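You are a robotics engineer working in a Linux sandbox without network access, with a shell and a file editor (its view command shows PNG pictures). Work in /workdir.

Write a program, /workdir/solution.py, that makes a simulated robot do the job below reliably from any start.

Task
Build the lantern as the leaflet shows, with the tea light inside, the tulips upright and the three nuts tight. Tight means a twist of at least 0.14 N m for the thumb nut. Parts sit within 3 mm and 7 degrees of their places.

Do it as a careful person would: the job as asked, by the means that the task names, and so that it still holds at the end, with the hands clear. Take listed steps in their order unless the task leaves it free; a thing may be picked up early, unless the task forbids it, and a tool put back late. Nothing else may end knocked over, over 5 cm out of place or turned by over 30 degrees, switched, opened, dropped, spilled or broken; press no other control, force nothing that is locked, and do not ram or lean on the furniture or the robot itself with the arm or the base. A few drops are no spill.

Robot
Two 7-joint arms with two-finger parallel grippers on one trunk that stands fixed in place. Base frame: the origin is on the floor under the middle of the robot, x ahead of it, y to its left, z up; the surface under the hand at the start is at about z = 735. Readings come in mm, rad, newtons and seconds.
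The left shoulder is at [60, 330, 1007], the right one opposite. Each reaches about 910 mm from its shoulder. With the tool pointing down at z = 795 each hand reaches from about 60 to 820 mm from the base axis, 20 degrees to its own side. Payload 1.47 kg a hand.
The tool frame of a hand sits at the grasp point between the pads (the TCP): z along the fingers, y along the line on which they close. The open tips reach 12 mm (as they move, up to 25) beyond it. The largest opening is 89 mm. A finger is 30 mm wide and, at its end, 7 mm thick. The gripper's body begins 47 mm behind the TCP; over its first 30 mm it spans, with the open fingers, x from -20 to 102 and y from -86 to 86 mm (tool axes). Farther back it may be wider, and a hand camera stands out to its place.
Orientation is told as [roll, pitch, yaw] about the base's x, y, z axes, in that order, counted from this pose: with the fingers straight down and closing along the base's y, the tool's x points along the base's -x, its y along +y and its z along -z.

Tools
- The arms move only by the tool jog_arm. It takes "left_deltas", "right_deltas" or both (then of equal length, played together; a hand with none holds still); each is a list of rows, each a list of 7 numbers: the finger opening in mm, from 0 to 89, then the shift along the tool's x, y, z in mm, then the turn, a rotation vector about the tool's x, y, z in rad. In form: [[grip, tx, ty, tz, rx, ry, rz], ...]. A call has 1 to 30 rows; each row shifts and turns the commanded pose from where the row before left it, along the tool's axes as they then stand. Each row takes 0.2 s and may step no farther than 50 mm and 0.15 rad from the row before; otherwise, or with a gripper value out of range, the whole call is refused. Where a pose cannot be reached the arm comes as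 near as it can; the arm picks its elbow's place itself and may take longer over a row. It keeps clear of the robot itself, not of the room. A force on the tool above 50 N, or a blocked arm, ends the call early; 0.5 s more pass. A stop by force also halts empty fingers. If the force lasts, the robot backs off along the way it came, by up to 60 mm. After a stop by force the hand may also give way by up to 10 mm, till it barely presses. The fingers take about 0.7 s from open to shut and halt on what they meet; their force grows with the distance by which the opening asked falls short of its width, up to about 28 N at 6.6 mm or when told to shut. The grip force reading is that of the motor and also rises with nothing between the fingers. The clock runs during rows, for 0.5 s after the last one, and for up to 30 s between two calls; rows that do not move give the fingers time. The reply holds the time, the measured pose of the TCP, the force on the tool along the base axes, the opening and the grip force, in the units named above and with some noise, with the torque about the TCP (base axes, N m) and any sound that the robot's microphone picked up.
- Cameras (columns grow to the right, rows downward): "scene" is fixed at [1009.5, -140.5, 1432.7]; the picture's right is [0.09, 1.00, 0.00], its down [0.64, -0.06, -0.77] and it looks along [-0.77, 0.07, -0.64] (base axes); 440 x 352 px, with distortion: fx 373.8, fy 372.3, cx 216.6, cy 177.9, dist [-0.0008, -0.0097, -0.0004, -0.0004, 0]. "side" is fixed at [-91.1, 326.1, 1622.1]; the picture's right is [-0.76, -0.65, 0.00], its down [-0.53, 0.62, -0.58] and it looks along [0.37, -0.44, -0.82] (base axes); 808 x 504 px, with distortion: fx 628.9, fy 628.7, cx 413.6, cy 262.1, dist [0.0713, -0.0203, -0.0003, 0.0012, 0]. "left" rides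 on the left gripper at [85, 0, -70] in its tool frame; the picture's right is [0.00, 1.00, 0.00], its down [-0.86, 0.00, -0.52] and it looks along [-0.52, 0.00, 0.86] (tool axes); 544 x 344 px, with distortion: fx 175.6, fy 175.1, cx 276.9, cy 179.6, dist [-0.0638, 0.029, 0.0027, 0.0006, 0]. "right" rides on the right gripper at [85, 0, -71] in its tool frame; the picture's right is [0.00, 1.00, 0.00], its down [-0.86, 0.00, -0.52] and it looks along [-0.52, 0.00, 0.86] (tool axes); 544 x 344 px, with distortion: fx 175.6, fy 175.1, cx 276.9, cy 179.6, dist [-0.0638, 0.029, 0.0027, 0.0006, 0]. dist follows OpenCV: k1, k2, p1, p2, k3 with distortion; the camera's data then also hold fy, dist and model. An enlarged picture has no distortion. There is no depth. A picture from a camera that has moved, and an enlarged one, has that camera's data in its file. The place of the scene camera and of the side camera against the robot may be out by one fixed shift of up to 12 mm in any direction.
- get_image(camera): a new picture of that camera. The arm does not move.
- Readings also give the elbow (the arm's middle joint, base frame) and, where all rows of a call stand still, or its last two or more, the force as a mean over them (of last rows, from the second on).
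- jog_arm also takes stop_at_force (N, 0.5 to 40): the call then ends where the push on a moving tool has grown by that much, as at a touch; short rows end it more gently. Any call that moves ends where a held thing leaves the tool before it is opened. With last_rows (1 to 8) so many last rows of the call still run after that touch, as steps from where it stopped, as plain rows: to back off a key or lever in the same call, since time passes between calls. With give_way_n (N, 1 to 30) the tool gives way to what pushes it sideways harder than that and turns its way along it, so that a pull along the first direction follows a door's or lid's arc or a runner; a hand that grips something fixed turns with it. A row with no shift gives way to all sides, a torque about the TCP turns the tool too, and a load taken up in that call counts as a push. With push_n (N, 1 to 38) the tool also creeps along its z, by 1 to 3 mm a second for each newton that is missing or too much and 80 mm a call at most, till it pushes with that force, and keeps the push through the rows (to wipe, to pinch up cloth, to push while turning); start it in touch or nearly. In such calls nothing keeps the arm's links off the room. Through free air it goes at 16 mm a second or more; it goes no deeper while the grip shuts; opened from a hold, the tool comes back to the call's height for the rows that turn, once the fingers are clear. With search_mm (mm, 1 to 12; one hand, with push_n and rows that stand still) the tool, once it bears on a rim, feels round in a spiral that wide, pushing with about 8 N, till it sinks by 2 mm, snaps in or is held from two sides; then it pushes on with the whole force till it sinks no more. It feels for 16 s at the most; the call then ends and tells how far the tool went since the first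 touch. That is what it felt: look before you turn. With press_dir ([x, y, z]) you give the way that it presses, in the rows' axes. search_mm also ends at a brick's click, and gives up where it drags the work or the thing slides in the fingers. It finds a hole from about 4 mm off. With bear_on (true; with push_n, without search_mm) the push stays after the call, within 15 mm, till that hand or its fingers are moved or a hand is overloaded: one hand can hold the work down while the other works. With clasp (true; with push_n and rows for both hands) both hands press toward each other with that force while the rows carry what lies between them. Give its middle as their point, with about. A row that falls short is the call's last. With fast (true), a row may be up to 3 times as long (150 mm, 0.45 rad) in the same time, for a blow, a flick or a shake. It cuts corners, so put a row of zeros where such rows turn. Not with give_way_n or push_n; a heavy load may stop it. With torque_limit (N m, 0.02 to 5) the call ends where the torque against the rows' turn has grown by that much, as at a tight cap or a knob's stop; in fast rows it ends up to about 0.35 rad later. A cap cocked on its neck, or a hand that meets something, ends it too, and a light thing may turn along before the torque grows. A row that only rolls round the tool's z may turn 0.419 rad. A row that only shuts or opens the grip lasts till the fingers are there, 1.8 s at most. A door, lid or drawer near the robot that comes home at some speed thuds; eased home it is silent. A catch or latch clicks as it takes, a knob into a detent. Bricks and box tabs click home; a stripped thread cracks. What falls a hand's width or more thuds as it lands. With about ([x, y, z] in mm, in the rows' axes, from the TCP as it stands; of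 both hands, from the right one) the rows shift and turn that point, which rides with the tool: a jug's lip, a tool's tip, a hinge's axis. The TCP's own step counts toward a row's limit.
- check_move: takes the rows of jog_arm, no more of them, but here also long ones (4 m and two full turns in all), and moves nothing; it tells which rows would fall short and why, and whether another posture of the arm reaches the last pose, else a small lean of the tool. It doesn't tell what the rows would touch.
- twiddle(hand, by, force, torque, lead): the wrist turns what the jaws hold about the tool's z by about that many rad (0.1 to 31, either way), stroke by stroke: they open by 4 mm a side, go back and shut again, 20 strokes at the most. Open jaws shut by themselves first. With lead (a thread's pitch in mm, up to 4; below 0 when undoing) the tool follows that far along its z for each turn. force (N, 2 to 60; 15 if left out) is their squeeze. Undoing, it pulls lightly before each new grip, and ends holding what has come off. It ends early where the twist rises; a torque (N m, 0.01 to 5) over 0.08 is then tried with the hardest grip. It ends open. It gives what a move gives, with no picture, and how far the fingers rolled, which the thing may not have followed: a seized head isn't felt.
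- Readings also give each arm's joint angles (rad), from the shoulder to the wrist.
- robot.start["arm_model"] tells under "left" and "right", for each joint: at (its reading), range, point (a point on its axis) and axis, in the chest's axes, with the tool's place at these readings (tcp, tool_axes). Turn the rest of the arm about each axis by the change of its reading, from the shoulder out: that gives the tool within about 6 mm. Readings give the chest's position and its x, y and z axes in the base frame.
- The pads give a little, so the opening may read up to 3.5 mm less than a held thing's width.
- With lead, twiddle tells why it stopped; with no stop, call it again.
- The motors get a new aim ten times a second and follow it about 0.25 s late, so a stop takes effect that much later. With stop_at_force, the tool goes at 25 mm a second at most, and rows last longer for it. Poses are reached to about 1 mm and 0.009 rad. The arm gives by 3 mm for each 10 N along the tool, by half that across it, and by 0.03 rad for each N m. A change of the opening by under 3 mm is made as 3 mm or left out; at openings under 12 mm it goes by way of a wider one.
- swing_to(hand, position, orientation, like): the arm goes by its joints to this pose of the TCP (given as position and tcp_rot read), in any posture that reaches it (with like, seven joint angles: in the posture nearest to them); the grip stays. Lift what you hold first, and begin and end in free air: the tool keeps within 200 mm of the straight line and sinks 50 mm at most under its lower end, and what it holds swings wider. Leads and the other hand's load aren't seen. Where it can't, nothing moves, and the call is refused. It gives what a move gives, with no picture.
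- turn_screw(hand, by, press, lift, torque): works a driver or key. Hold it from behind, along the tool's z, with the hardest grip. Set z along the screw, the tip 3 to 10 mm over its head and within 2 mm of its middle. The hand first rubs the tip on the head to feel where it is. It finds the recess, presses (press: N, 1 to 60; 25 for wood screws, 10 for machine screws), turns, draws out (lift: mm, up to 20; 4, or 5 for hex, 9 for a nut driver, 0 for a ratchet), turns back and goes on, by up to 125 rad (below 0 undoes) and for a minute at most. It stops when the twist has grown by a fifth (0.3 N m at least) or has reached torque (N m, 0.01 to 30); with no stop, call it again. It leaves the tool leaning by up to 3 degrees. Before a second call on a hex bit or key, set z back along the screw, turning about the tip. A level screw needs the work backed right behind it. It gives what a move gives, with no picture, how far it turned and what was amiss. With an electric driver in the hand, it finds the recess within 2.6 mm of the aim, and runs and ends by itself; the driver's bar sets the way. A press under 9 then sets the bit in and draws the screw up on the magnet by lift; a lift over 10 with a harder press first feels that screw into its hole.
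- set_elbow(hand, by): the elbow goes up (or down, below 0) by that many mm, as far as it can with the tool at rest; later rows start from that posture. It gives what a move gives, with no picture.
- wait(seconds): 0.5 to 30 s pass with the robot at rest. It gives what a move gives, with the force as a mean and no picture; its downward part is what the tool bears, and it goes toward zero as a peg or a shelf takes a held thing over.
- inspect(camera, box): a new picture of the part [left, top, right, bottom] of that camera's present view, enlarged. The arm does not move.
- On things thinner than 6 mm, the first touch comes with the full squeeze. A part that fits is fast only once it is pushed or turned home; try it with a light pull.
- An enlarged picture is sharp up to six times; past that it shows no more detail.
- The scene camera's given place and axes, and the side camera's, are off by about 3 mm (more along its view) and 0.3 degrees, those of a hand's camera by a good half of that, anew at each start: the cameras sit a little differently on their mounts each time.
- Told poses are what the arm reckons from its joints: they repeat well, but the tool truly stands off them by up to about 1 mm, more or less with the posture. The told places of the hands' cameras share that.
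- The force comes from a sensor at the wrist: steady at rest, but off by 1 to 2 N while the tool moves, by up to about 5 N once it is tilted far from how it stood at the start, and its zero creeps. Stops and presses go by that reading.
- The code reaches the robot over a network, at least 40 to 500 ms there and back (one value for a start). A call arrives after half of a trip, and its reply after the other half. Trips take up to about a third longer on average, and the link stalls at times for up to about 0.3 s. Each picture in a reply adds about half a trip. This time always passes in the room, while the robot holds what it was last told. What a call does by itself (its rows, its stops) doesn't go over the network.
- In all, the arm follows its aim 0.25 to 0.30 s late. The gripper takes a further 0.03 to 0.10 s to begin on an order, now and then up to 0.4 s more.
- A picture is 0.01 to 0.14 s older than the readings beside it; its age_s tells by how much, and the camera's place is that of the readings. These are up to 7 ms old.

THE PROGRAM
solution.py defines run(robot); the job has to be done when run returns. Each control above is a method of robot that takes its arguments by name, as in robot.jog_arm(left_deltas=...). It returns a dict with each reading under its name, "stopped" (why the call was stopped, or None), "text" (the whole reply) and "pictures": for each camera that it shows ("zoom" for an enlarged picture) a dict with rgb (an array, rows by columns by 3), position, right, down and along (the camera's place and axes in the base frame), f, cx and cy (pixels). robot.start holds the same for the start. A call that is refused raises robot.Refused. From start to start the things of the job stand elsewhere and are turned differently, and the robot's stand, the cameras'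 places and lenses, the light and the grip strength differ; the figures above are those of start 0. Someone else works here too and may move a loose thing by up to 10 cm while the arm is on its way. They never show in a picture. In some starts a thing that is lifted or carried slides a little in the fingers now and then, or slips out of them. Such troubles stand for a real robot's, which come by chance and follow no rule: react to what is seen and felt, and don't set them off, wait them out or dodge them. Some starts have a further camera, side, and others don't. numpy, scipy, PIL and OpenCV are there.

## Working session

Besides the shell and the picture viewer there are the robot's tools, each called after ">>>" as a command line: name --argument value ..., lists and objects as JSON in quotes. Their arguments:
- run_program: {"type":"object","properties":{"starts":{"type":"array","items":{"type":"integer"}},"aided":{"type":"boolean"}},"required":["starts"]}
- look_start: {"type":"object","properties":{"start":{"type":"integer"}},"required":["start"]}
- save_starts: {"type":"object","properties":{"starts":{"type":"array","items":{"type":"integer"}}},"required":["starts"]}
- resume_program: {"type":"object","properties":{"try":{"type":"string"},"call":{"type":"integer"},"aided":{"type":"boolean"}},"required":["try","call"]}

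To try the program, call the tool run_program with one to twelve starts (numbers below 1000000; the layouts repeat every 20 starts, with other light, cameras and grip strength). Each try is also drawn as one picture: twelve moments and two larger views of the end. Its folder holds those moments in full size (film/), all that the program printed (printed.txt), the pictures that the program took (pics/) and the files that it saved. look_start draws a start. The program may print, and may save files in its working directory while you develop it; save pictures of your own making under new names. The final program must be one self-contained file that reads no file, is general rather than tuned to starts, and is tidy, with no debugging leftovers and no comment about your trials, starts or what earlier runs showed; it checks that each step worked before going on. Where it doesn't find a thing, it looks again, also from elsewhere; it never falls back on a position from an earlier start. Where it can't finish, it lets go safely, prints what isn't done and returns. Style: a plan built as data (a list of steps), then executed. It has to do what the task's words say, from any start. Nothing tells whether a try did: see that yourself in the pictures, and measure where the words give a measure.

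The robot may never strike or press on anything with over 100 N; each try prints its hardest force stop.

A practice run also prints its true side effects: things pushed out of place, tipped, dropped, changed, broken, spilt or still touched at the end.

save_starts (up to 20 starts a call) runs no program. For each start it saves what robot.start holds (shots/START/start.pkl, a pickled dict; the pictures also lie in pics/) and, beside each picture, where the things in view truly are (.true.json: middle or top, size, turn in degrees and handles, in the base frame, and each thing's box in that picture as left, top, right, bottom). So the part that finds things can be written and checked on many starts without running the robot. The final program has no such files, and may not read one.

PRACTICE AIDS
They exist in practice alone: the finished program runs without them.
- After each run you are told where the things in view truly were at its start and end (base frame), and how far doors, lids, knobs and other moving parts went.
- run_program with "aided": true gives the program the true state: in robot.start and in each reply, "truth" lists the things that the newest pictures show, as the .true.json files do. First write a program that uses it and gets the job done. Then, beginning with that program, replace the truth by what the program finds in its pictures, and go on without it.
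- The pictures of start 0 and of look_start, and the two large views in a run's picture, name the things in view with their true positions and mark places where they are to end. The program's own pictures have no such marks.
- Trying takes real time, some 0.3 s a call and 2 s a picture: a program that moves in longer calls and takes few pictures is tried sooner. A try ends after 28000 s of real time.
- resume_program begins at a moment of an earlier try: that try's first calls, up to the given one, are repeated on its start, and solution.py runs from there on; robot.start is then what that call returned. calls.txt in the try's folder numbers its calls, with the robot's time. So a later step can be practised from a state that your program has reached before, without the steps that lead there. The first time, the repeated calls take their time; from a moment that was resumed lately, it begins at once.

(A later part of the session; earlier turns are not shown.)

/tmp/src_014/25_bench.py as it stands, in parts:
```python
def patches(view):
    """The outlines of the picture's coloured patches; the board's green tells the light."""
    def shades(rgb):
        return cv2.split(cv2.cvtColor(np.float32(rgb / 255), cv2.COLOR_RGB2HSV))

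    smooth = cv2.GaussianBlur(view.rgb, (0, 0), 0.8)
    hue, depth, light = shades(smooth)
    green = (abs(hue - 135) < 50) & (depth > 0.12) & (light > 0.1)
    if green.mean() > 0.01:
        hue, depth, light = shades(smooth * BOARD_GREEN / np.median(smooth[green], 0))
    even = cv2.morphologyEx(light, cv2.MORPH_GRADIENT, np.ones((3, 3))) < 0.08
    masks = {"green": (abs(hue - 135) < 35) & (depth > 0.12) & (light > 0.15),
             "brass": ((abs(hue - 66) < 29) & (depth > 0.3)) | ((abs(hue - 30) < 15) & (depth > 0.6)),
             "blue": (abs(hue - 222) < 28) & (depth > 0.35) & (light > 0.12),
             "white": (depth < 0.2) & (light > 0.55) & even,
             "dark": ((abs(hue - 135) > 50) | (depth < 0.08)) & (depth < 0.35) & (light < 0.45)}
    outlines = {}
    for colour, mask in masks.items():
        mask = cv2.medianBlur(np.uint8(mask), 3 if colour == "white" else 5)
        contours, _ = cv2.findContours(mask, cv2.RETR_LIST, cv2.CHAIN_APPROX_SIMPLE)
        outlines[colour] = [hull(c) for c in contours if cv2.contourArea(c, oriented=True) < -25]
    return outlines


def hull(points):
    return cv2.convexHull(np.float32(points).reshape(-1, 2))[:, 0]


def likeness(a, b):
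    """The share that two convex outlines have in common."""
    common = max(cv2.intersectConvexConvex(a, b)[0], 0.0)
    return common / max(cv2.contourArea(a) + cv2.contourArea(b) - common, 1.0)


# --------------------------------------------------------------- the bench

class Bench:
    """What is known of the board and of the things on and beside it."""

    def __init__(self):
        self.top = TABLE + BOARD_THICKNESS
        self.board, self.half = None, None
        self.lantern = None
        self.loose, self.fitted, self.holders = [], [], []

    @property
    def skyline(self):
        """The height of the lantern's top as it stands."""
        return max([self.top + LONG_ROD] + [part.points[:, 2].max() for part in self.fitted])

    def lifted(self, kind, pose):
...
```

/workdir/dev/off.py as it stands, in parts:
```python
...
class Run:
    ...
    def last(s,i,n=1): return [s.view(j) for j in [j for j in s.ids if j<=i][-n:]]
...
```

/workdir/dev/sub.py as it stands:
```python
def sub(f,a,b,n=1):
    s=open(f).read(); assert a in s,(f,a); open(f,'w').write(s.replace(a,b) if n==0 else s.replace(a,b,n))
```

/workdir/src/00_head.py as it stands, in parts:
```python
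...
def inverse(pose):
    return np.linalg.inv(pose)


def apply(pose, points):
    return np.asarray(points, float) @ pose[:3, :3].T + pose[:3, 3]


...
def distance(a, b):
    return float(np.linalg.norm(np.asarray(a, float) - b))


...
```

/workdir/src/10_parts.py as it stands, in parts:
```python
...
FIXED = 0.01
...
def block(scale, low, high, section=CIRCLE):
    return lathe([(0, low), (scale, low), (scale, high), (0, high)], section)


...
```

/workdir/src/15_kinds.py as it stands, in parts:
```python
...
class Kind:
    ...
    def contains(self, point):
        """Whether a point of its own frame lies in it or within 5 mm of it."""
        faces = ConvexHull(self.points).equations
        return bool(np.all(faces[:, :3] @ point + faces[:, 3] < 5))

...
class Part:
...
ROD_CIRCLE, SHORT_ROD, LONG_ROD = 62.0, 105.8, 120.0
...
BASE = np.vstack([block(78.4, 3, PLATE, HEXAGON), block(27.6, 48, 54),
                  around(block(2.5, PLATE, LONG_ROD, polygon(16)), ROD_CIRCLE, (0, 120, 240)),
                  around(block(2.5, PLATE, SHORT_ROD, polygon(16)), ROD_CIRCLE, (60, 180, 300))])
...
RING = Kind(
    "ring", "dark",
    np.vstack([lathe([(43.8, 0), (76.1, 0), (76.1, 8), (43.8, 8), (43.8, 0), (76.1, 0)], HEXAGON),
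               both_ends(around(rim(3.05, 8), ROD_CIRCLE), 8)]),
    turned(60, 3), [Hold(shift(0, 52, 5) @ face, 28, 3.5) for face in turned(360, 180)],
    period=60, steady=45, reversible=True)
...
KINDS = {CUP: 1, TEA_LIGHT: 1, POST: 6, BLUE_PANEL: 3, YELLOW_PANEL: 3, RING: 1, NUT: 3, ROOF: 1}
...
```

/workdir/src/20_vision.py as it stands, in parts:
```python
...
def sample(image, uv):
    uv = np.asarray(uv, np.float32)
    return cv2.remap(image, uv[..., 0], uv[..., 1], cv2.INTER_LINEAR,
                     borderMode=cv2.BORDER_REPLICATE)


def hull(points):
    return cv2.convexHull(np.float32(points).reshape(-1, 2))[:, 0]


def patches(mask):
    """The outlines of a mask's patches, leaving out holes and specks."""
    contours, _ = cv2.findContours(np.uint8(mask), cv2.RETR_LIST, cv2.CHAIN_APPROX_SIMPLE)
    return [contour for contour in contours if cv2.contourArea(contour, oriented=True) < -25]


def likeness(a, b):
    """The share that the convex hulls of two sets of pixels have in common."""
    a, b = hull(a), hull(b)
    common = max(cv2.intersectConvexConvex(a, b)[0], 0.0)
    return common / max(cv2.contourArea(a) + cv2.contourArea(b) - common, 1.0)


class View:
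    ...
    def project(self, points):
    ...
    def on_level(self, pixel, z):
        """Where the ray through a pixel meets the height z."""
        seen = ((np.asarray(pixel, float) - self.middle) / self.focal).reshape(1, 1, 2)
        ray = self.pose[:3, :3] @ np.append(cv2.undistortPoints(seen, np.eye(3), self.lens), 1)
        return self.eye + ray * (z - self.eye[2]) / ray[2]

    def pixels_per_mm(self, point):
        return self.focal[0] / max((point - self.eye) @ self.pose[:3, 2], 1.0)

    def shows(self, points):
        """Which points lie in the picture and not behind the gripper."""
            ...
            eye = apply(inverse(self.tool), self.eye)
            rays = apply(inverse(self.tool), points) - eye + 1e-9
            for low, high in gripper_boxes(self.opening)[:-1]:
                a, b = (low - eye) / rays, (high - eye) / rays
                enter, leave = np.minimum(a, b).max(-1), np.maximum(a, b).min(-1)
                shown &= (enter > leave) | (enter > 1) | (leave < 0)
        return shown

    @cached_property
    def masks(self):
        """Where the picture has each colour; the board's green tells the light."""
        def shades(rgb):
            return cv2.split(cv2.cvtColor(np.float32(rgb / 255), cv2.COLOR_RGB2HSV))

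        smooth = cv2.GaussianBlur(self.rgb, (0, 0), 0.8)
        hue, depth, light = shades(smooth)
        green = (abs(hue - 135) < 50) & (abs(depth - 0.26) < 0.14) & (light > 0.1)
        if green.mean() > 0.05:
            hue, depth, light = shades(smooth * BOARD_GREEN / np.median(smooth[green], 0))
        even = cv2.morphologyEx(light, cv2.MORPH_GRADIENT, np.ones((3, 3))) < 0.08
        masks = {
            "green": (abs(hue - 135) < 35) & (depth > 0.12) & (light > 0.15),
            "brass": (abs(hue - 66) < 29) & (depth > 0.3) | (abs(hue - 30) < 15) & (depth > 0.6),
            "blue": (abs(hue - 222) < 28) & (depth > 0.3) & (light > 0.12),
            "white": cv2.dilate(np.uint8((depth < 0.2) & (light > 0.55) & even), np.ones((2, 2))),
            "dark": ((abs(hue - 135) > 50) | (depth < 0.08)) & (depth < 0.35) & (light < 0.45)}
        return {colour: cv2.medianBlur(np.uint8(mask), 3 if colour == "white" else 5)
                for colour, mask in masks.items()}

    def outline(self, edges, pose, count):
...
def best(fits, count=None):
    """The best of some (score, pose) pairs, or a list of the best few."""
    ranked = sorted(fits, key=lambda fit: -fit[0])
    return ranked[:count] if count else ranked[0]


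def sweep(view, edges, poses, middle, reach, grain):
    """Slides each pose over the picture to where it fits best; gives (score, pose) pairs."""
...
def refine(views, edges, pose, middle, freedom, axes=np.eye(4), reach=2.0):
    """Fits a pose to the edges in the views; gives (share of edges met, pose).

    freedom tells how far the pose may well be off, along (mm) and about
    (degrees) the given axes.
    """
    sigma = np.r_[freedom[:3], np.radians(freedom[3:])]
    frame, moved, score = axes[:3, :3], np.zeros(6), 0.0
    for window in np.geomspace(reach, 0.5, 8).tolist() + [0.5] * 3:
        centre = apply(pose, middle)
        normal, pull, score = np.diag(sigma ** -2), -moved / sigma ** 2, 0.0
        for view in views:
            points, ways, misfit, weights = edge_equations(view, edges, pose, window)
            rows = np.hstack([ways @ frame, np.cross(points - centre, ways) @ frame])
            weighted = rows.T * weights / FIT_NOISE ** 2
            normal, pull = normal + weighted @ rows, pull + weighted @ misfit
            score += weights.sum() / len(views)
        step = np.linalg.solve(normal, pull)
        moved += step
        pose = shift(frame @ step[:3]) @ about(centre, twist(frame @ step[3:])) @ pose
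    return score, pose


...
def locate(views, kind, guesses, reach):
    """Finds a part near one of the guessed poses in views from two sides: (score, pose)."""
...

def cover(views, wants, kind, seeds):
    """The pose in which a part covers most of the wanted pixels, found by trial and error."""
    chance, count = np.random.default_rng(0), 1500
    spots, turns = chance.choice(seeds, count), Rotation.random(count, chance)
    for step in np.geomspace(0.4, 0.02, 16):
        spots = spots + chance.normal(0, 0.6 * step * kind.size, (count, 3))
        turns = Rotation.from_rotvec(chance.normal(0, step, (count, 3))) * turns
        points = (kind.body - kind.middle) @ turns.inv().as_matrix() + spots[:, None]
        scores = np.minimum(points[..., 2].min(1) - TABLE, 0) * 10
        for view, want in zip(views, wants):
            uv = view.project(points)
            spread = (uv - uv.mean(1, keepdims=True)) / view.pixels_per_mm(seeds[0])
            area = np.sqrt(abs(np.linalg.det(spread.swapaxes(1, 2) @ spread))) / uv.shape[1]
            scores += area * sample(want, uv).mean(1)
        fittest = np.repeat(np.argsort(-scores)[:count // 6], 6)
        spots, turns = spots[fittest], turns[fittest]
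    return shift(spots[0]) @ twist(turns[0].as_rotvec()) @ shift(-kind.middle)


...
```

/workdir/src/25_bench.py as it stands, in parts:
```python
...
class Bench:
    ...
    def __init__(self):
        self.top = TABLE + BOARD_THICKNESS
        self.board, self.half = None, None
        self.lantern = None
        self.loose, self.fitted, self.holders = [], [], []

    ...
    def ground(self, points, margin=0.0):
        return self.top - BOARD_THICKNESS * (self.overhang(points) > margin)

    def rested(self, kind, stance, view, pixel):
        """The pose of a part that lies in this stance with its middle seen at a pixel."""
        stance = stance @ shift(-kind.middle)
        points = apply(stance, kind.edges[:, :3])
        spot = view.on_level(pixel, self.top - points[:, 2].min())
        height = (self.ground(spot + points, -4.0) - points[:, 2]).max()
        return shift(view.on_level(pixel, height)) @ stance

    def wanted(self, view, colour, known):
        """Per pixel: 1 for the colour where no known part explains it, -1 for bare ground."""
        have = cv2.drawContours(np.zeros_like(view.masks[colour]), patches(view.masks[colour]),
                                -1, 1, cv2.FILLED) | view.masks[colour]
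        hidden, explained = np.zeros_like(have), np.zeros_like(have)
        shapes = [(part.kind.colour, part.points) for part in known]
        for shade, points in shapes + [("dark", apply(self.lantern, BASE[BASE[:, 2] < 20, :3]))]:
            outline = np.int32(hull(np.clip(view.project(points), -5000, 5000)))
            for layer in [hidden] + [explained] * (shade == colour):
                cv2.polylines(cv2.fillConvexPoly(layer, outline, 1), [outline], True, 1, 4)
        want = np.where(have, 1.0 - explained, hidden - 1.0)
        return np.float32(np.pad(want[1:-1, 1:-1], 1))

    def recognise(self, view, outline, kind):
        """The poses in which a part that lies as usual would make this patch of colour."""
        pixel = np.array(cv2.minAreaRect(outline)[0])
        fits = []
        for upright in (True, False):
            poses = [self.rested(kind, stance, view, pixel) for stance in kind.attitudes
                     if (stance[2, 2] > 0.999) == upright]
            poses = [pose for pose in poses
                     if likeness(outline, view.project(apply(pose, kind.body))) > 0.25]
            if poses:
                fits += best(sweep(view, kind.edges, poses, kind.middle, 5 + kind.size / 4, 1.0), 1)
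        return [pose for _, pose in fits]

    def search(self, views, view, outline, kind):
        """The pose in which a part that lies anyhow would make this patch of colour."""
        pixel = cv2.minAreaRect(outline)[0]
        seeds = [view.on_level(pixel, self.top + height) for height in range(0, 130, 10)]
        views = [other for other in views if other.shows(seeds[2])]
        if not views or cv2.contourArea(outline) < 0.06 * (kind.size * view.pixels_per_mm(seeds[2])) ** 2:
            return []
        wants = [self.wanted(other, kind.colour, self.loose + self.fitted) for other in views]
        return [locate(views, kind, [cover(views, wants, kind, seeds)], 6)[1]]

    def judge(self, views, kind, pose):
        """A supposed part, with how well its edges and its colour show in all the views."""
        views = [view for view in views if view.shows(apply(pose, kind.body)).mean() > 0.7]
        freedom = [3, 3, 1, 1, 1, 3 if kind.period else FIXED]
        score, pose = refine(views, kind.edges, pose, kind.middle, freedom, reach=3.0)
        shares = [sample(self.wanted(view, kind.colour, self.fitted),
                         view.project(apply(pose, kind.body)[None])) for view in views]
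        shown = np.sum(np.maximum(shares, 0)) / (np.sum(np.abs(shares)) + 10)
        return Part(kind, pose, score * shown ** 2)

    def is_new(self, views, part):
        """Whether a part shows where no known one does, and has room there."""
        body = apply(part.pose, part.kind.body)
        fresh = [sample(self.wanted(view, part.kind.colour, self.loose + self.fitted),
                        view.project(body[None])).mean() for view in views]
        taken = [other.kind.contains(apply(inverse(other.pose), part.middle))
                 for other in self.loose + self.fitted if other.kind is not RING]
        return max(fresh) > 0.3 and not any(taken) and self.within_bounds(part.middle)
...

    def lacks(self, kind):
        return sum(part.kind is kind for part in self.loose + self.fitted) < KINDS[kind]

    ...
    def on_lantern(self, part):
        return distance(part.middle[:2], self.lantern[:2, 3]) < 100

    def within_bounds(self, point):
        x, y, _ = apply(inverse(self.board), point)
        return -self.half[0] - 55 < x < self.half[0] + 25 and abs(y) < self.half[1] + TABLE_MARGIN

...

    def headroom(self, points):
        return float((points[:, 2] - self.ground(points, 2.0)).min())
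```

View /tmp/m.png

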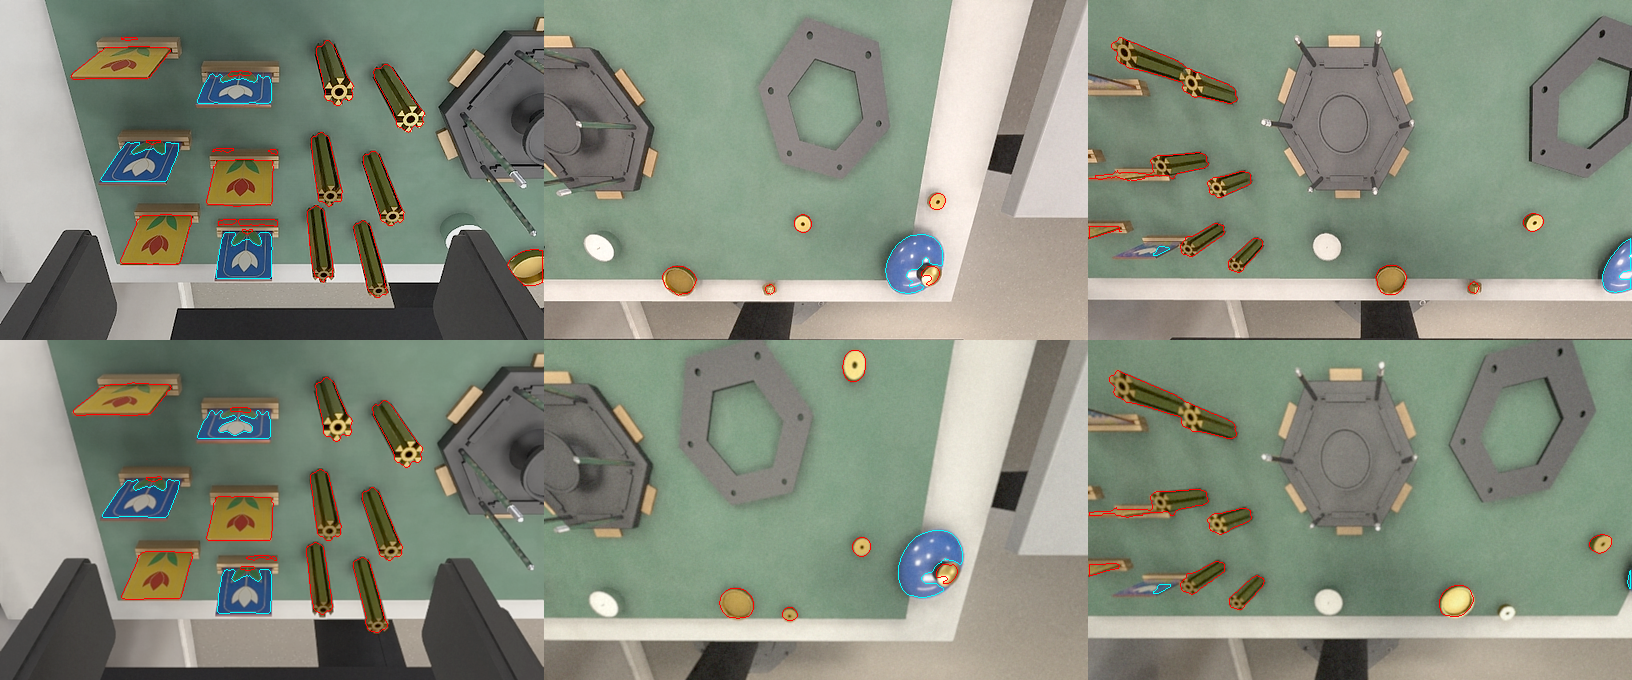

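```bash
cd /workdir && cat > /tmp/e.py <<'E'
from sub import sub
f='src/20_vision.py'
sub(f,'''        return {colour: cv2.medianBlur(np.uint8(mask), 3 if colour == "white" else 5)
                for colour, mask in masks.items()}
''','''        for colour, mask in masks.items():
            masks[colour] = cv2.medianBlur(np.uint8(mask), 3 if colour == "white" else 5)
        for outline in patches(masks["blue"]):
            cv2.fillConvexPoly(masks["blue"], cv2.convexHull(outline), 1)
        cv2.drawContours(masks["brass"], patches(masks["brass"]), -1, 1, cv2.FILLED)
        return masks

    @cached_property
    def evidence(self):
        """Per colour and pixel: 1 for a part's being there, below 0 against, 0 if explained."""
        against = -0.4 - 0.6 * self.masks["green"]
        return {colour: np.pad(np.float32(np.where(mask, 1, against))[1:-1, 1:-1], 1)
                for colour, mask in self.masks.items()}

    def silhouette(self, points, margin=0):
        outline = np.int32(np.rint(hull(np.clip(self.project(points), -5000, 5000))))
        mask = cv2.fillConvexPoly(np.zeros(self.rgb.shape[:2], np.uint8), outline, 1)
        return cv2.polylines(mask, [outline], True, 1, 1 + 2 * margin) > 0

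    def explain(self, colour, points):
        """Strikes out the pixels that a known thing accounts for."""
        inside = self.silhouette(points, 2)
        for shade, evidence in self.evidence.items():
            evidence[inside & ((evidence < 0) | (shade == colour))] = 0

    def weigh(self, colour, points):
        """Pixels for and against a thing, all of its pixels, and the colour's share round it."""
        evidence = self.evidence[colour]
        inside = evidence[self.silhouette(points)]
        fringe = evidence[self.silhouette(points, 5) & ~self.silhouette(points, 2)]
        spill = np.sum(fringe > 0) / max(len(fringe), 1)
        return np.sum(inside > 0), -inside[inside < 0].sum(), len(inside), spill
''')
sub(f,'''def cover(views, wants, kind, seeds):
    """The pose in which a part covers most of the wanted pixels, found by trial and error."""''','''def cover(views, kind, seeds):
    """The pose in which a part covers most of its colour, found by trial and error."""''')
sub(f,'for view, want in zip(views, wants):','for view in views:')
sub(f,'sample(want, uv)','sample(view.evidence[kind.colour], uv)')
f='src/15_kinds.py'
sub(f,'''    @cached_property
    def body(self):
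        """Points spread through what shows the part's colour."""
        shell = self.edges[:, :3] if self.colour != "white" else block(19, 18, 19)[:, :3]
        low, high = shell.min(0), shell.max(0)
        points = low + Halton(3, scramble=False).random(600) * (high - low)
        return points[Delaunay(shell).find_simplex(points) >= 0][:80]
''','''    @cached_property
    def shell(self):
        """Points round what shows its colour; the tea light's side is a mirror."""
        return self.edges[:, :3] if self.colour != "white" else block(19, 18, 19)[:, :3]

    @cached_property
    def body(self):
        """Points spread evenly inside the shell."""
        points = self.shell.min(0) + Halton(3, scramble=False).random(600) * np.ptp(self.shell, 0)
        return points[Delaunay(self.shell).find_simplex(points) >= 0][:80]
''')
s=open('src/25_bench.py').read()
a=s.index('    def wanted(');b=s.index('    def lacks(')
s=s[:a]+'''    def recognise(self, view, outline, kind):
        """The poses in which a part that lies as usual would make this patch of colour."""
        pixel, fits = cv2.minAreaRect(outline)[0], []
        for upright in (True, False):
            poses = [self.rested(kind, stance, view, pixel) for stance in kind.attitudes
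                     if (stance[2, 2] > 0.999) == upright]
            alike = [(likeness(outline, view.project(apply(pose, kind.shell))), pose) for pose in poses]
            alike = [(share, pose) for share, pose in best(alike, 12) if share > 0.25]
            if alike:
                shares, poses = zip(*alike)
                slid = sweep(view, kind.edges, poses, kind.middle, 5 + kind.size / 4, 1.0)
                fits.append(best((share * score, pose) for share, (score, pose) in zip(shares, slid)))
        return [pose for _, pose in fits]

    def search(self, views, view, outline, kind):
        """The pose in which a part that lies anyhow would make this patch of colour."""
        pixel = cv2.minAreaRect(outline)[0]
        seeds = [view.on_level(pixel, self.top + height) for height in range(0, 130, 10)]
        views = [other for other in views if other.shows(seeds[2])]
        return [locate(views, kind, [cover(views, kind, seeds)], 6)[1]] if len(views) > 1 else []

    def judge(self, views, kind, pose):
        """A supposed part, with how well its edges and its colour show in the views."""
        views = [view for view in views if view.shows(apply(pose, kind.body)).mean() > 0.7]
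        if not views:
            return Part(kind, pose, 0)
        freedom = [3, 3, 1, 1, 1, 3 if kind.period else FIXED]
        score, pose = refine(views, kind.edges, pose, kind.middle, freedom, reach=3.0)
        pro, con, _, spill = np.mean([view.weigh(kind.colour, apply(pose, kind.shell))
                                      for view in views], 0)
        return Part(kind, pose, score * (1 - spill) * (pro / (pro + con + 10)) ** 2)

    def is_new(self, views, part):
        """Whether a part shows where no known one does, and can lie there."""
        counts = [view.weigh(part.kind.colour, apply(part.pose, part.kind.shell)) for view in views]
        taken = any(other.kind.contains(apply(inverse(other.pose), part.middle))
                    for other in self.loose + self.fitted if other.kind is not RING)
        return not taken and self.bears(part) and any(pro > 0.4 * size for pro, _, size, _ in counts)

    def clues(self, views, kind):
        """The unexplained patches of a kind's colour and about its size, the largest first."""
        found = []
        for view in views:
            for outline in patches(view.evidence[kind.colour] > 0):
                spot = view.on_level(cv2.minAreaRect(outline)[0], self.top + 15)
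                share = cv2.contourArea(outline) / (kind.size * view.pixels_per_mm(spot)) ** 2
                if 0.1 < share < 5 and self.within_bounds(spot):
                    found.append((share, (view, outline)))
        return [clue for _, clue in best(found, 99)]

    def take_stock(self, views):
        """Finds the loose parts in the views: the plain ones first, fallen ones last."""
        for view in views:
            view.explain("dark", apply(self.lantern, BASE[BASE[:, 2] < 20, :3]))
            for part in self.fitted:
                view.explain(part.kind.colour, part.points)
        supposed, self.loose = [self.judge(views, part.kind, part.pose) for part in self.loose], []
        for least in (0.28, 0.2, 0.1):
            for kind in filter(self.lacks, KINDS):
                clues = self.clues(views, kind)
                poses = [pose for clue in clues for pose in self.recognise(*clue, kind)]
                if least < 0.2:
                    poses += [pose for clue in clues[:5] for pose in self.search(views, *clue, kind)]
                supposed += [self.judge(views, kind, pose) for pose in poses]
            for part in sorted(supposed, key=lambda part: -part.merit):
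                if part.merit > least and self.lacks(part.kind) and self.is_new(views, part):
                    self.loose.append(part)
                    for view in views:
                        view.explain(part.kind.colour, part.points)
        return supposed  #DEV

    def bears(self, part):
        """Whether the bench or the lantern could hold a part up where it is."""
        highest = LONG_ROD + 10 if self.on_lantern(part) else 20
        return self.within_bounds(part.middle) and -8 < self.headroom(part.points, -4.0) < highest

'''+s[b:]
s=s.replace('''    def headroom(self, points):
        return float((points[:, 2] - self.ground(points, 2.0)).min())''','''    def headroom(self, points, margin=2.0):
        return float((points[:, 2] - self.ground(points, margin)).min())''')
open('src/25_bench.py','w').write(s)
E
dev/py /tmp/e.py; dev/build.sh dev/rec.py; (dev/py dev/stock.py 014_start{0,4,7} > /tmp/o1 & dev/py dev/stock.py 014_start{1,10,17}; wait; cat /tmp/o1)
```

```text
014_start1 126 cup on the pedestal 7 views 37 s ro80 te56 ye47 ye43 bl42 po39 po39 cu39 po38 ye37 bl37 po36 bl33 po33 po31 ri27 
  extra ['nut 0.63 [ 315. -263.  754.] 2', 'nut 0.55 [ 437. -334.  741.] 1', 'nut 0.53 [ 378. -322.  741.] 1']
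  rejected ['nut 0.18 [370. 370. 756.]', 'nut 0.15 [370. 327. 758.]', 'yel 0.15 [295. 430. 786.]', 'blu 0.14 [264. 348. 785.]']
014_start10 106 cup on the pedestal 3 views 10 s te53 ye47 ye47 cu45 po38 bl38 bl37 po37 po34 po34 po34 ye33 po28 bl28 ri27 
  extra ['nut 0.66 [ 481. -377.  754.] 4', 'nut 0.61 [ 652. -356.  753.] 1', 'nut 0.32 [ 385. -279.  754.] 1', 'roof 0.32 [ 460. -470.  771.] 8'] 
  missed {('lantern roof', (455.0, -477.0, 767.0), 13)}
  rejected ['nut 0.24 [ 447. -505.  742.]', 'nut 0.23 [ 448. -507.  744.]', 'blu 0.16 [515. 308. 746.]', 'nut 0.15 [456. 282. 757.]']
014_start17 107 cup on the pedestal 3 views 11 s te60 ye51 cu47 ye47 bl37 po37 bl35 po35 po34 po34 ye32 bl31 po31 po29 ri28 
  extra ['nut 0.66 [ 412. -150.  753.] 0', 'nut 0.59 [ 439. -328.  741.] 2', 'roof 0.30 [ 360. -309.  773.] 13', 'nut 0.32 [ 339. -347.  744.] 27'] 
  missed {('lantern roof', (351.0, -317.0, 769.0), 16)}
  rejected ['nut 0.17 [309. -96. 744.]', 'nut 0.17 [309. -96. 744.]', 'nut 0.17 [309. -96. 743.]', 'nut 0.17 [309. -96. 743.]']
014_start0 125 cup on the pedestal 7 views 40 s ro70 te51 cu42 ye41 ye38 ye37 po33 po32 po31 ri29 po29 po29 bl28 po29 bl28 bl26 
  extra ['nut 0.62 [ 355. -218.  752.] 2', 'nut 0.60 [ 297. -240.  752.] 1', 'nut 0.42 [ 221. -474.  741.] 1']
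  rejected ['pos 0.29 [ 455. -401.  757.]', 'pos 0.26 [ 455. -400.  756.]', 'nut 0.17 [370. 213. 759.]', 'nut 0.12 [ 232. -186.  760.]']
014_start4 107 cup on the pedestal 3 views 14 s ro82 bl61 cu51 ye50 po49 po49 ye46 po46 po43 te42 bl40 po38 po38 ye35 ri32 bl29 
  extra ['nut 0.36 [ 363. -137.  745.] 93', 'nut 0.24 [ 510. -370.  744.] 90', 'nut 0.30 [ 360. -300.  743.] 143']
  rejected ['roo 0.38 [ 604. -333.  776.]', 'nut 0.24 [651. 288. 885.]', 'blu 0.19 [510. 408. 746.]', 'blu 0.15 [386. 298. 746.]']
014_start7 106 cup on the pedestal 3 views 12 s ro88 te52 ye49 ye45 ye44 cu40 bl37 po35 po34 po32 bl32 po32 bl30 po30 po30 ri29 
  extra ['nut 0.61 [ 406. -343.  753.] 0', 'nut 0.51 [ 542. -438.  742.] 1']
  rejected ['nut 0.55 [534. 330. 759.]', 'nut 0.55 [534. 330. 759.]', 'nut 0.23 [ 560. -338.  757.]', 'nut 0.23 [ 560. -338.  757.]']
```

```bash
cd /workdir && cat > /tmp/e.py <<'E'
from sub import sub
f='src/20_vision.py'
sub(f,'''        cv2.drawContours(masks["brass"], patches(masks["brass"]), -1, 1, cv2.FILLED)
''','''        for colour in ("brass", "dark"):
            cv2.drawContours(masks[colour], patches(masks[colour]), -1, 1, cv2.FILLED)
''')
sub(f,'(shade == colour))] = 0','(shade == colour))] = -0.12')
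sub(f,'''"""Per colour and pixel: 1 for a part's being there, below 0 against, 0 if explained."""''','''"""Per colour and pixel: 1 for a new part's being there, down to -1 against it."""''')
f='src/25_bench.py'
sub(f,'best(alike, 12)','best(alike, 30)')
sub(f,'''        return Part(kind, pose, score * (1 - spill) * (pro / (pro + con + 10)) ** 2)
''','''        doubts = sum(other.kind is kind and distance(other.middle, apply(pose, kind.middle)) < 15
                     for other in self.refuted)
        return Part(kind, pose, score * (1 - spill) * (pro / (pro + con + 10)) ** 2 * 0.6 ** doubts)
''')
sub(f,'self.loose, self.fitted, self.holders = [], [], []','self.loose, self.fitted, self.holders, self.refuted = [], [], [], []')
sub(f,'(0.28, 0.2, 0.1)','(0.25, 0.18, 0.08)')
sub(f,'if least < 0.2:','if least < 0.1:')
E
dev/py /tmp/e.py; dev/build.sh dev/rec.py; for s in 4 10 1 0; do grep ' stock ' runs/014_start$s/out.txt | awk '{printf "%d:%s ",NR-1,$1}' | cut -c1-150; echo; done; (dev/py dev/stock.py 014_start4:2:3:5:-1 014_start17 > /tmp/o1 & dev/py dev/stock.py 014_start10:0:2:3 014_start1:1:2; wait; cat /tmp/o1)
```

```text
0:107 1:169 2:311 3:518 4:542 5:566 6:590 7:614 8:638 9:662 10:686 11:710 12:734 13:767 

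0:106 1:319 2:531 3:579 4:627 5:675 6:723 7:771 8:819 9:867 10:915 11:963 12:1011 13:1059 14:1107 15:1155 16:1203 17:1252 18:1305 

0:126 1:533 2:641 3:732 4:786 5:890 6:994 7:1098 8:1202 9:1226 10:1330 11:1439 12:1542 13:1634 14:1726 15:1830 16:1863 17:1894 18:1927 19:1956 20:1991

0:125 1:154 2:180 3:216 4:252 5:288 6:457 7:664 8:744 9:783 10:823 11:857 12:897 13:931 14:971 15:1011 16:1045 17:1085 18:1119 19:1159 20:1199 21:1239

014_start10 106 cup on the pedestal 3 views 11 s ri58 te53 ye47 ye47 cu45 po38 bl38 bl37 ro37 po37 po34 po34 po34 ye33 po28 bl28 
  extra ['nut 0.66 [ 481. -377.  754.] 4', 'nut 0.61 [ 652. -356.  753.] 1', 'nut 0.32 [ 385. -279.  754.] 1']
  rejected ['nut 0.30 [ 446. -506.  746.]', 'nut 0.24 [ 447. -505.  742.]', 'blu 0.16 [515. 308. 746.]', 'nut 0.15 [456. 282. 757.]']
014_start10 531 blue panel 1 7 views 12 s bl93 ro49 ri42 ye41 ye34 ye31 
  extra ['nut 0.64 [ 652. -356.  753.] 1', 'nut 0.56 [ 481. -376.  754.] 3', 'nut 0.42 [ 386. -279.  755.] 1', 'blue panel 0.26 [436. 198. 790.] 1'] 
  missed {('blue tulip panel', (606.0, 258.0, 771.0), 90), ('blue tulip panel', (439.0, 198.0, 800.0), 0)}
  rejected ['blu 0.27 [660. 197. 785.]', 'blu 0.15 [625. 210. 747.]', 'blu 0.14 [411. 195. 785.]', 'blu 0.11 [ 457. -457.  748.]']
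014_start10 579 blue panel 1 7 views 12 s bl96 ro55 ri45 ye39 ye34 ye34 
  extra ['nut 0.61 [ 652. -356.  752.] 0', 'nut 0.58 [ 481. -376.  754.] 3', 'nut 0.42 [ 386. -279.  755.] 0', 'blue panel 0.26 [437. 198. 791.] 1'] 
  missed {('blue tulip panel', (606.0, 258.0, 771.0), 90), ('blue tulip panel', (439.0, 198.0, 800.0), 0)}
  rejected ['blu 0.19 [656. 197. 785.]', 'blu 0.18 [424. 197. 785.]', 'blu 0.14 [626. 210. 748.]', 'blu 0.13 [412. 196. 785.]']
014_start1 533 blue panel 1 4 views 10 s ro84 ri61 ye45 ye42 ye29 
  extra ['nut 0.73 [ 313. -265.  753.] 23', 'nut 0.58 [ 378. -323.  740.] 1', 'nut 0.56 [ 438. -335.  740.] 1', 'blue panel 0.15 [312. 381. 747.] 88', 'blue panel 0.08 [401. 376. 784.] 2'] 
  missed {('blue tulip panel', (458.0, 406.0, 771.0), 90), ('blue tulip panel', (380.0, 380.0, 770.0), 90), ('blue tulip panel', (318.0, 372.0, 762.0), 90)}
  rejected ['nut 0.16 [ 406. -238.  757.]', 'nut 0.14 [ 406. -240.  752.]', 'yel 0.11 [365. 361. 785.]', 'yel 0.10 [447. 446. 749.]']
014_start1 641 blue panel 1 4 views 10 s ro85 ri63 ye43 ye40 ye30 
  extra ['nut 0.71 [ 313. -265.  753.] 24', 'nut 0.58 [ 438. -335.  740.] 1', 'nut 0.55 [ 378. -323.  740.] 2', 'blue panel 0.15 [313. 381. 748.] 88', 'blue panel 0.13 [391. 369. 794.] 39'] 
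  missed {('blue tulip panel', (458.0, 406.0, 771.0), 90), ('blue tulip panel', (380.0, 380.0, 770.0), 90), ('blue tulip panel', (318.0, 372.0, 762.0), 90)}
  rejected ['nut 0.18 [ 410. -240.  756.]', 'nut 0.13 [ 406. -240.  752.]', 'blu 0.12 [366. 361. 785.]', 'blu 0.12 [366. 361. 785.]']
014_start4 311 post 3 3 views 6 s ro82 ri66 ye55 po48 ye47 po47 bl41 bl40 po38 po37 bl31 ye31 
  extra ['nut 0.32 [ 361. -299.  746.] 92', 'nut 0.31 [ 510. -371.  744.] 89', 'nut 0.30 [ 363. -137.  745.] 93']
  rejected ['nut 0.18 [520. 316. 757.]', 'blu 0.13 [387. 298. 744.]', 'yel 0.13 [573. 131. 784.]', 'blu 0.12 [518. 412. 748.]']
014_start4 518 blue panel 2 3 views 4 s ro82 ri66 ye47 ye46 bl38 ye35 
  extra ['nut 0.33 [ 509. -371.  744.] 88', 'nut 0.25 [ 357. -300.  745.] 66', 'blue panel 0.20 [578. 174. 747.] 87', 'nut 0.20 [ 363. -138.  742.] 9'] 
  missed {('blue tulip panel', (575.0, 167.0, 757.0), 90)}
  rejected ['nut 0.12 [454. 375. 755.]', 'yel 0.11 [ 590. -341.  786.]', 'blu 0.09 [ 615. -328.  746.]', 'yel 0.08 [486. 312. 744.]']
014_start4 566 blue panel 2 3 views 3 s ro82 ri66 ye47 ye45 ye41 bl40 bl28 
  extra ['nut 0.33 [ 509. -370.  744.] 89', 'nut 0.28 [ 363. -137.  745.] 93', 'nut 0.18 [ 358. -295.  745.] 89']
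  rejected ['nut 0.12 [456. 381. 757.]', 'yel 0.11 [ 590. -343.  786.]', 'blu 0.09 [ 612. -326.  746.]', 'nut 0.08 [520. 324. 757.]']
014_start4 767 yellow panel 1 3 views 3 s ro82 ri65 ye46 ye45 bl36 ye30 bl20 
  extra ['nut 0.35 [ 509. -370.  744.] 89', 'nut 0.30 [ 360. -299.  745.] 92', 'nut 0.28 [ 363. -137.  745.] 92']
  rejected ['nut 0.17 [520. 320. 757.]', 'yel 0.11 [ 593. -344.  785.]', 'nut 0.11 [456. 382. 757.]', 'blu 0.09 [ 614. -328.  746.]']
014_start17 107 cup on the pedestal 3 views 12 s ro67 te60 ye51 cu47 ye47 ri45 bl37 po37 bl35 po35 po34 po34 ye32 bl31 po31 po29 
  extra ['nut 0.66 [ 412. -150.  753.] 0', 'nut 0.59 [ 439. -328.  741.] 2', 'nut 0.22 [309. -95. 747.] 27']
  rejected ['nut 0.38 [ 336. -347.  744.]', 'nut 0.32 [ 336. -347.  744.]', 'roo 0.23 [ 353. -306.  769.]', 'blu 0.17 [464. 457. 747.]']
```

```bash
cd /workdir && ls -la . src dev && wc -l src/*.py dev/*.py
```

```text
.:
total 112
drwxr-xr-x  8 agent agent  4096 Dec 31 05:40 .
drwxr-xr-x 22 root  root   4096 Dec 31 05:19 ..
drwxr-xr-x  2 agent agent  4096 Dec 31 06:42 dev
drwxr-xr-x  2 agent agent  4096 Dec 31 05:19 pics
drwxr-xr-x 27 agent agent  4096 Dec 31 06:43 runs
drwxr-xr-x 22 agent agent  4096 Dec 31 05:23 shots
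-rw-r--r--  1 agent agent 73865 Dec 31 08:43 solution.py
drwxr-xr-x  2 agent agent  4096 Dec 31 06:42 src
drwxr-xr-x  3 agent agent  4096 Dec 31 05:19 start0

dev:
total 144
drwxr-xr-x 2 agent agent  4096 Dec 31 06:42 .
drwxr-xr-x 8 agent agent  4096 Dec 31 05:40 ..
-rwxr-xr-x 1 agent agent   145 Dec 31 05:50 build.sh
-rw-r--r-- 1 agent agent  3785 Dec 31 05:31 lib0.py
-rw-r--r-- 1 agent agent   506 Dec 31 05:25 mont.py
-rw-r--r-- 1 agent agent  8203 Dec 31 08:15 off.py
-rwxr-xr-x 1 agent agent   120 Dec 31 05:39 py
-rw-r--r-- 1 agent agent  2898 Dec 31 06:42 rec.py
-rw-r--r-- 1 agent agent 70967 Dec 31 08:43 sol.py
-rw-r--r-- 1 agent agent  1428 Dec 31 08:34 stock.py
-rw-r--r-- 1 agent agent   127 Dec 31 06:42 sub.py
-rw-r--r-- 1 agent agent  1939 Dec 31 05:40 t1.py
-rw-r--r-- 1 agent agent  5021 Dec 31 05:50 t2.py
-rw-r--r-- 1 agent agent   954 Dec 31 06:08 t3.py
-rw-r--r-- 1 agent agent   993 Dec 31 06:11 t4.py
-rw-r--r-- 1 agent agent  2062 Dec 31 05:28 vis.py

src:
total 100
drwxr-xr-x 2 agent agent  4096 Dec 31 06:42 .
drwxr-xr-x 8 agent agent  4096 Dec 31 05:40 ..
-rw-r--r-- 1 agent agent  2640 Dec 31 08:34 00_head.py
-rw-r--r-- 1 agent agent  3986 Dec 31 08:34 10_parts.py
-rw-r--r-- 1 agent agent  6883 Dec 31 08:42 15_kinds.py
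-rw-r--r-- 1 agent agent 16577 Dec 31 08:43 20_vision.py
-rw-r--r-- 1 agent agent  8405 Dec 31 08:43 25_bench.py
-rw-r--r-- 1 agent agent  8443 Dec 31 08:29 30_hand.py
-rw-r--r-- 1 agent agent  6032 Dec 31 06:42 40_moves.py
-rw-r--r-- 1 agent agent  8754 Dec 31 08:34 45_crew.py
-rw-r--r-- 1 agent agent  7693 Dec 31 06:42 50_build.py
-rw-r--r-- 1 agent agent  1554 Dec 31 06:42 60_plan.py
   109 src/00_head.py
   102 src/10_parts.py
   170 src/15_kinds.py
   319 src/20_vision.py
   154 src/25_bench.py
   185 src/30_hand.py
   130 src/40_moves.py
   167 src/45_crew.py
   168 src/50_build.py
    39 src/60_plan.py
    74 dev/lib0.py
    10 dev/mont.py
   142 dev/off.py
    55 dev/rec.py
  1543 dev/sol.py
    25 dev/stock.py
     2 dev/sub.py
    34 dev/t1.py
    73 dev/t2.py
    20 dev/t3.py
    19 dev/t4.py
    42 dev/vis.py
  3582 total
```

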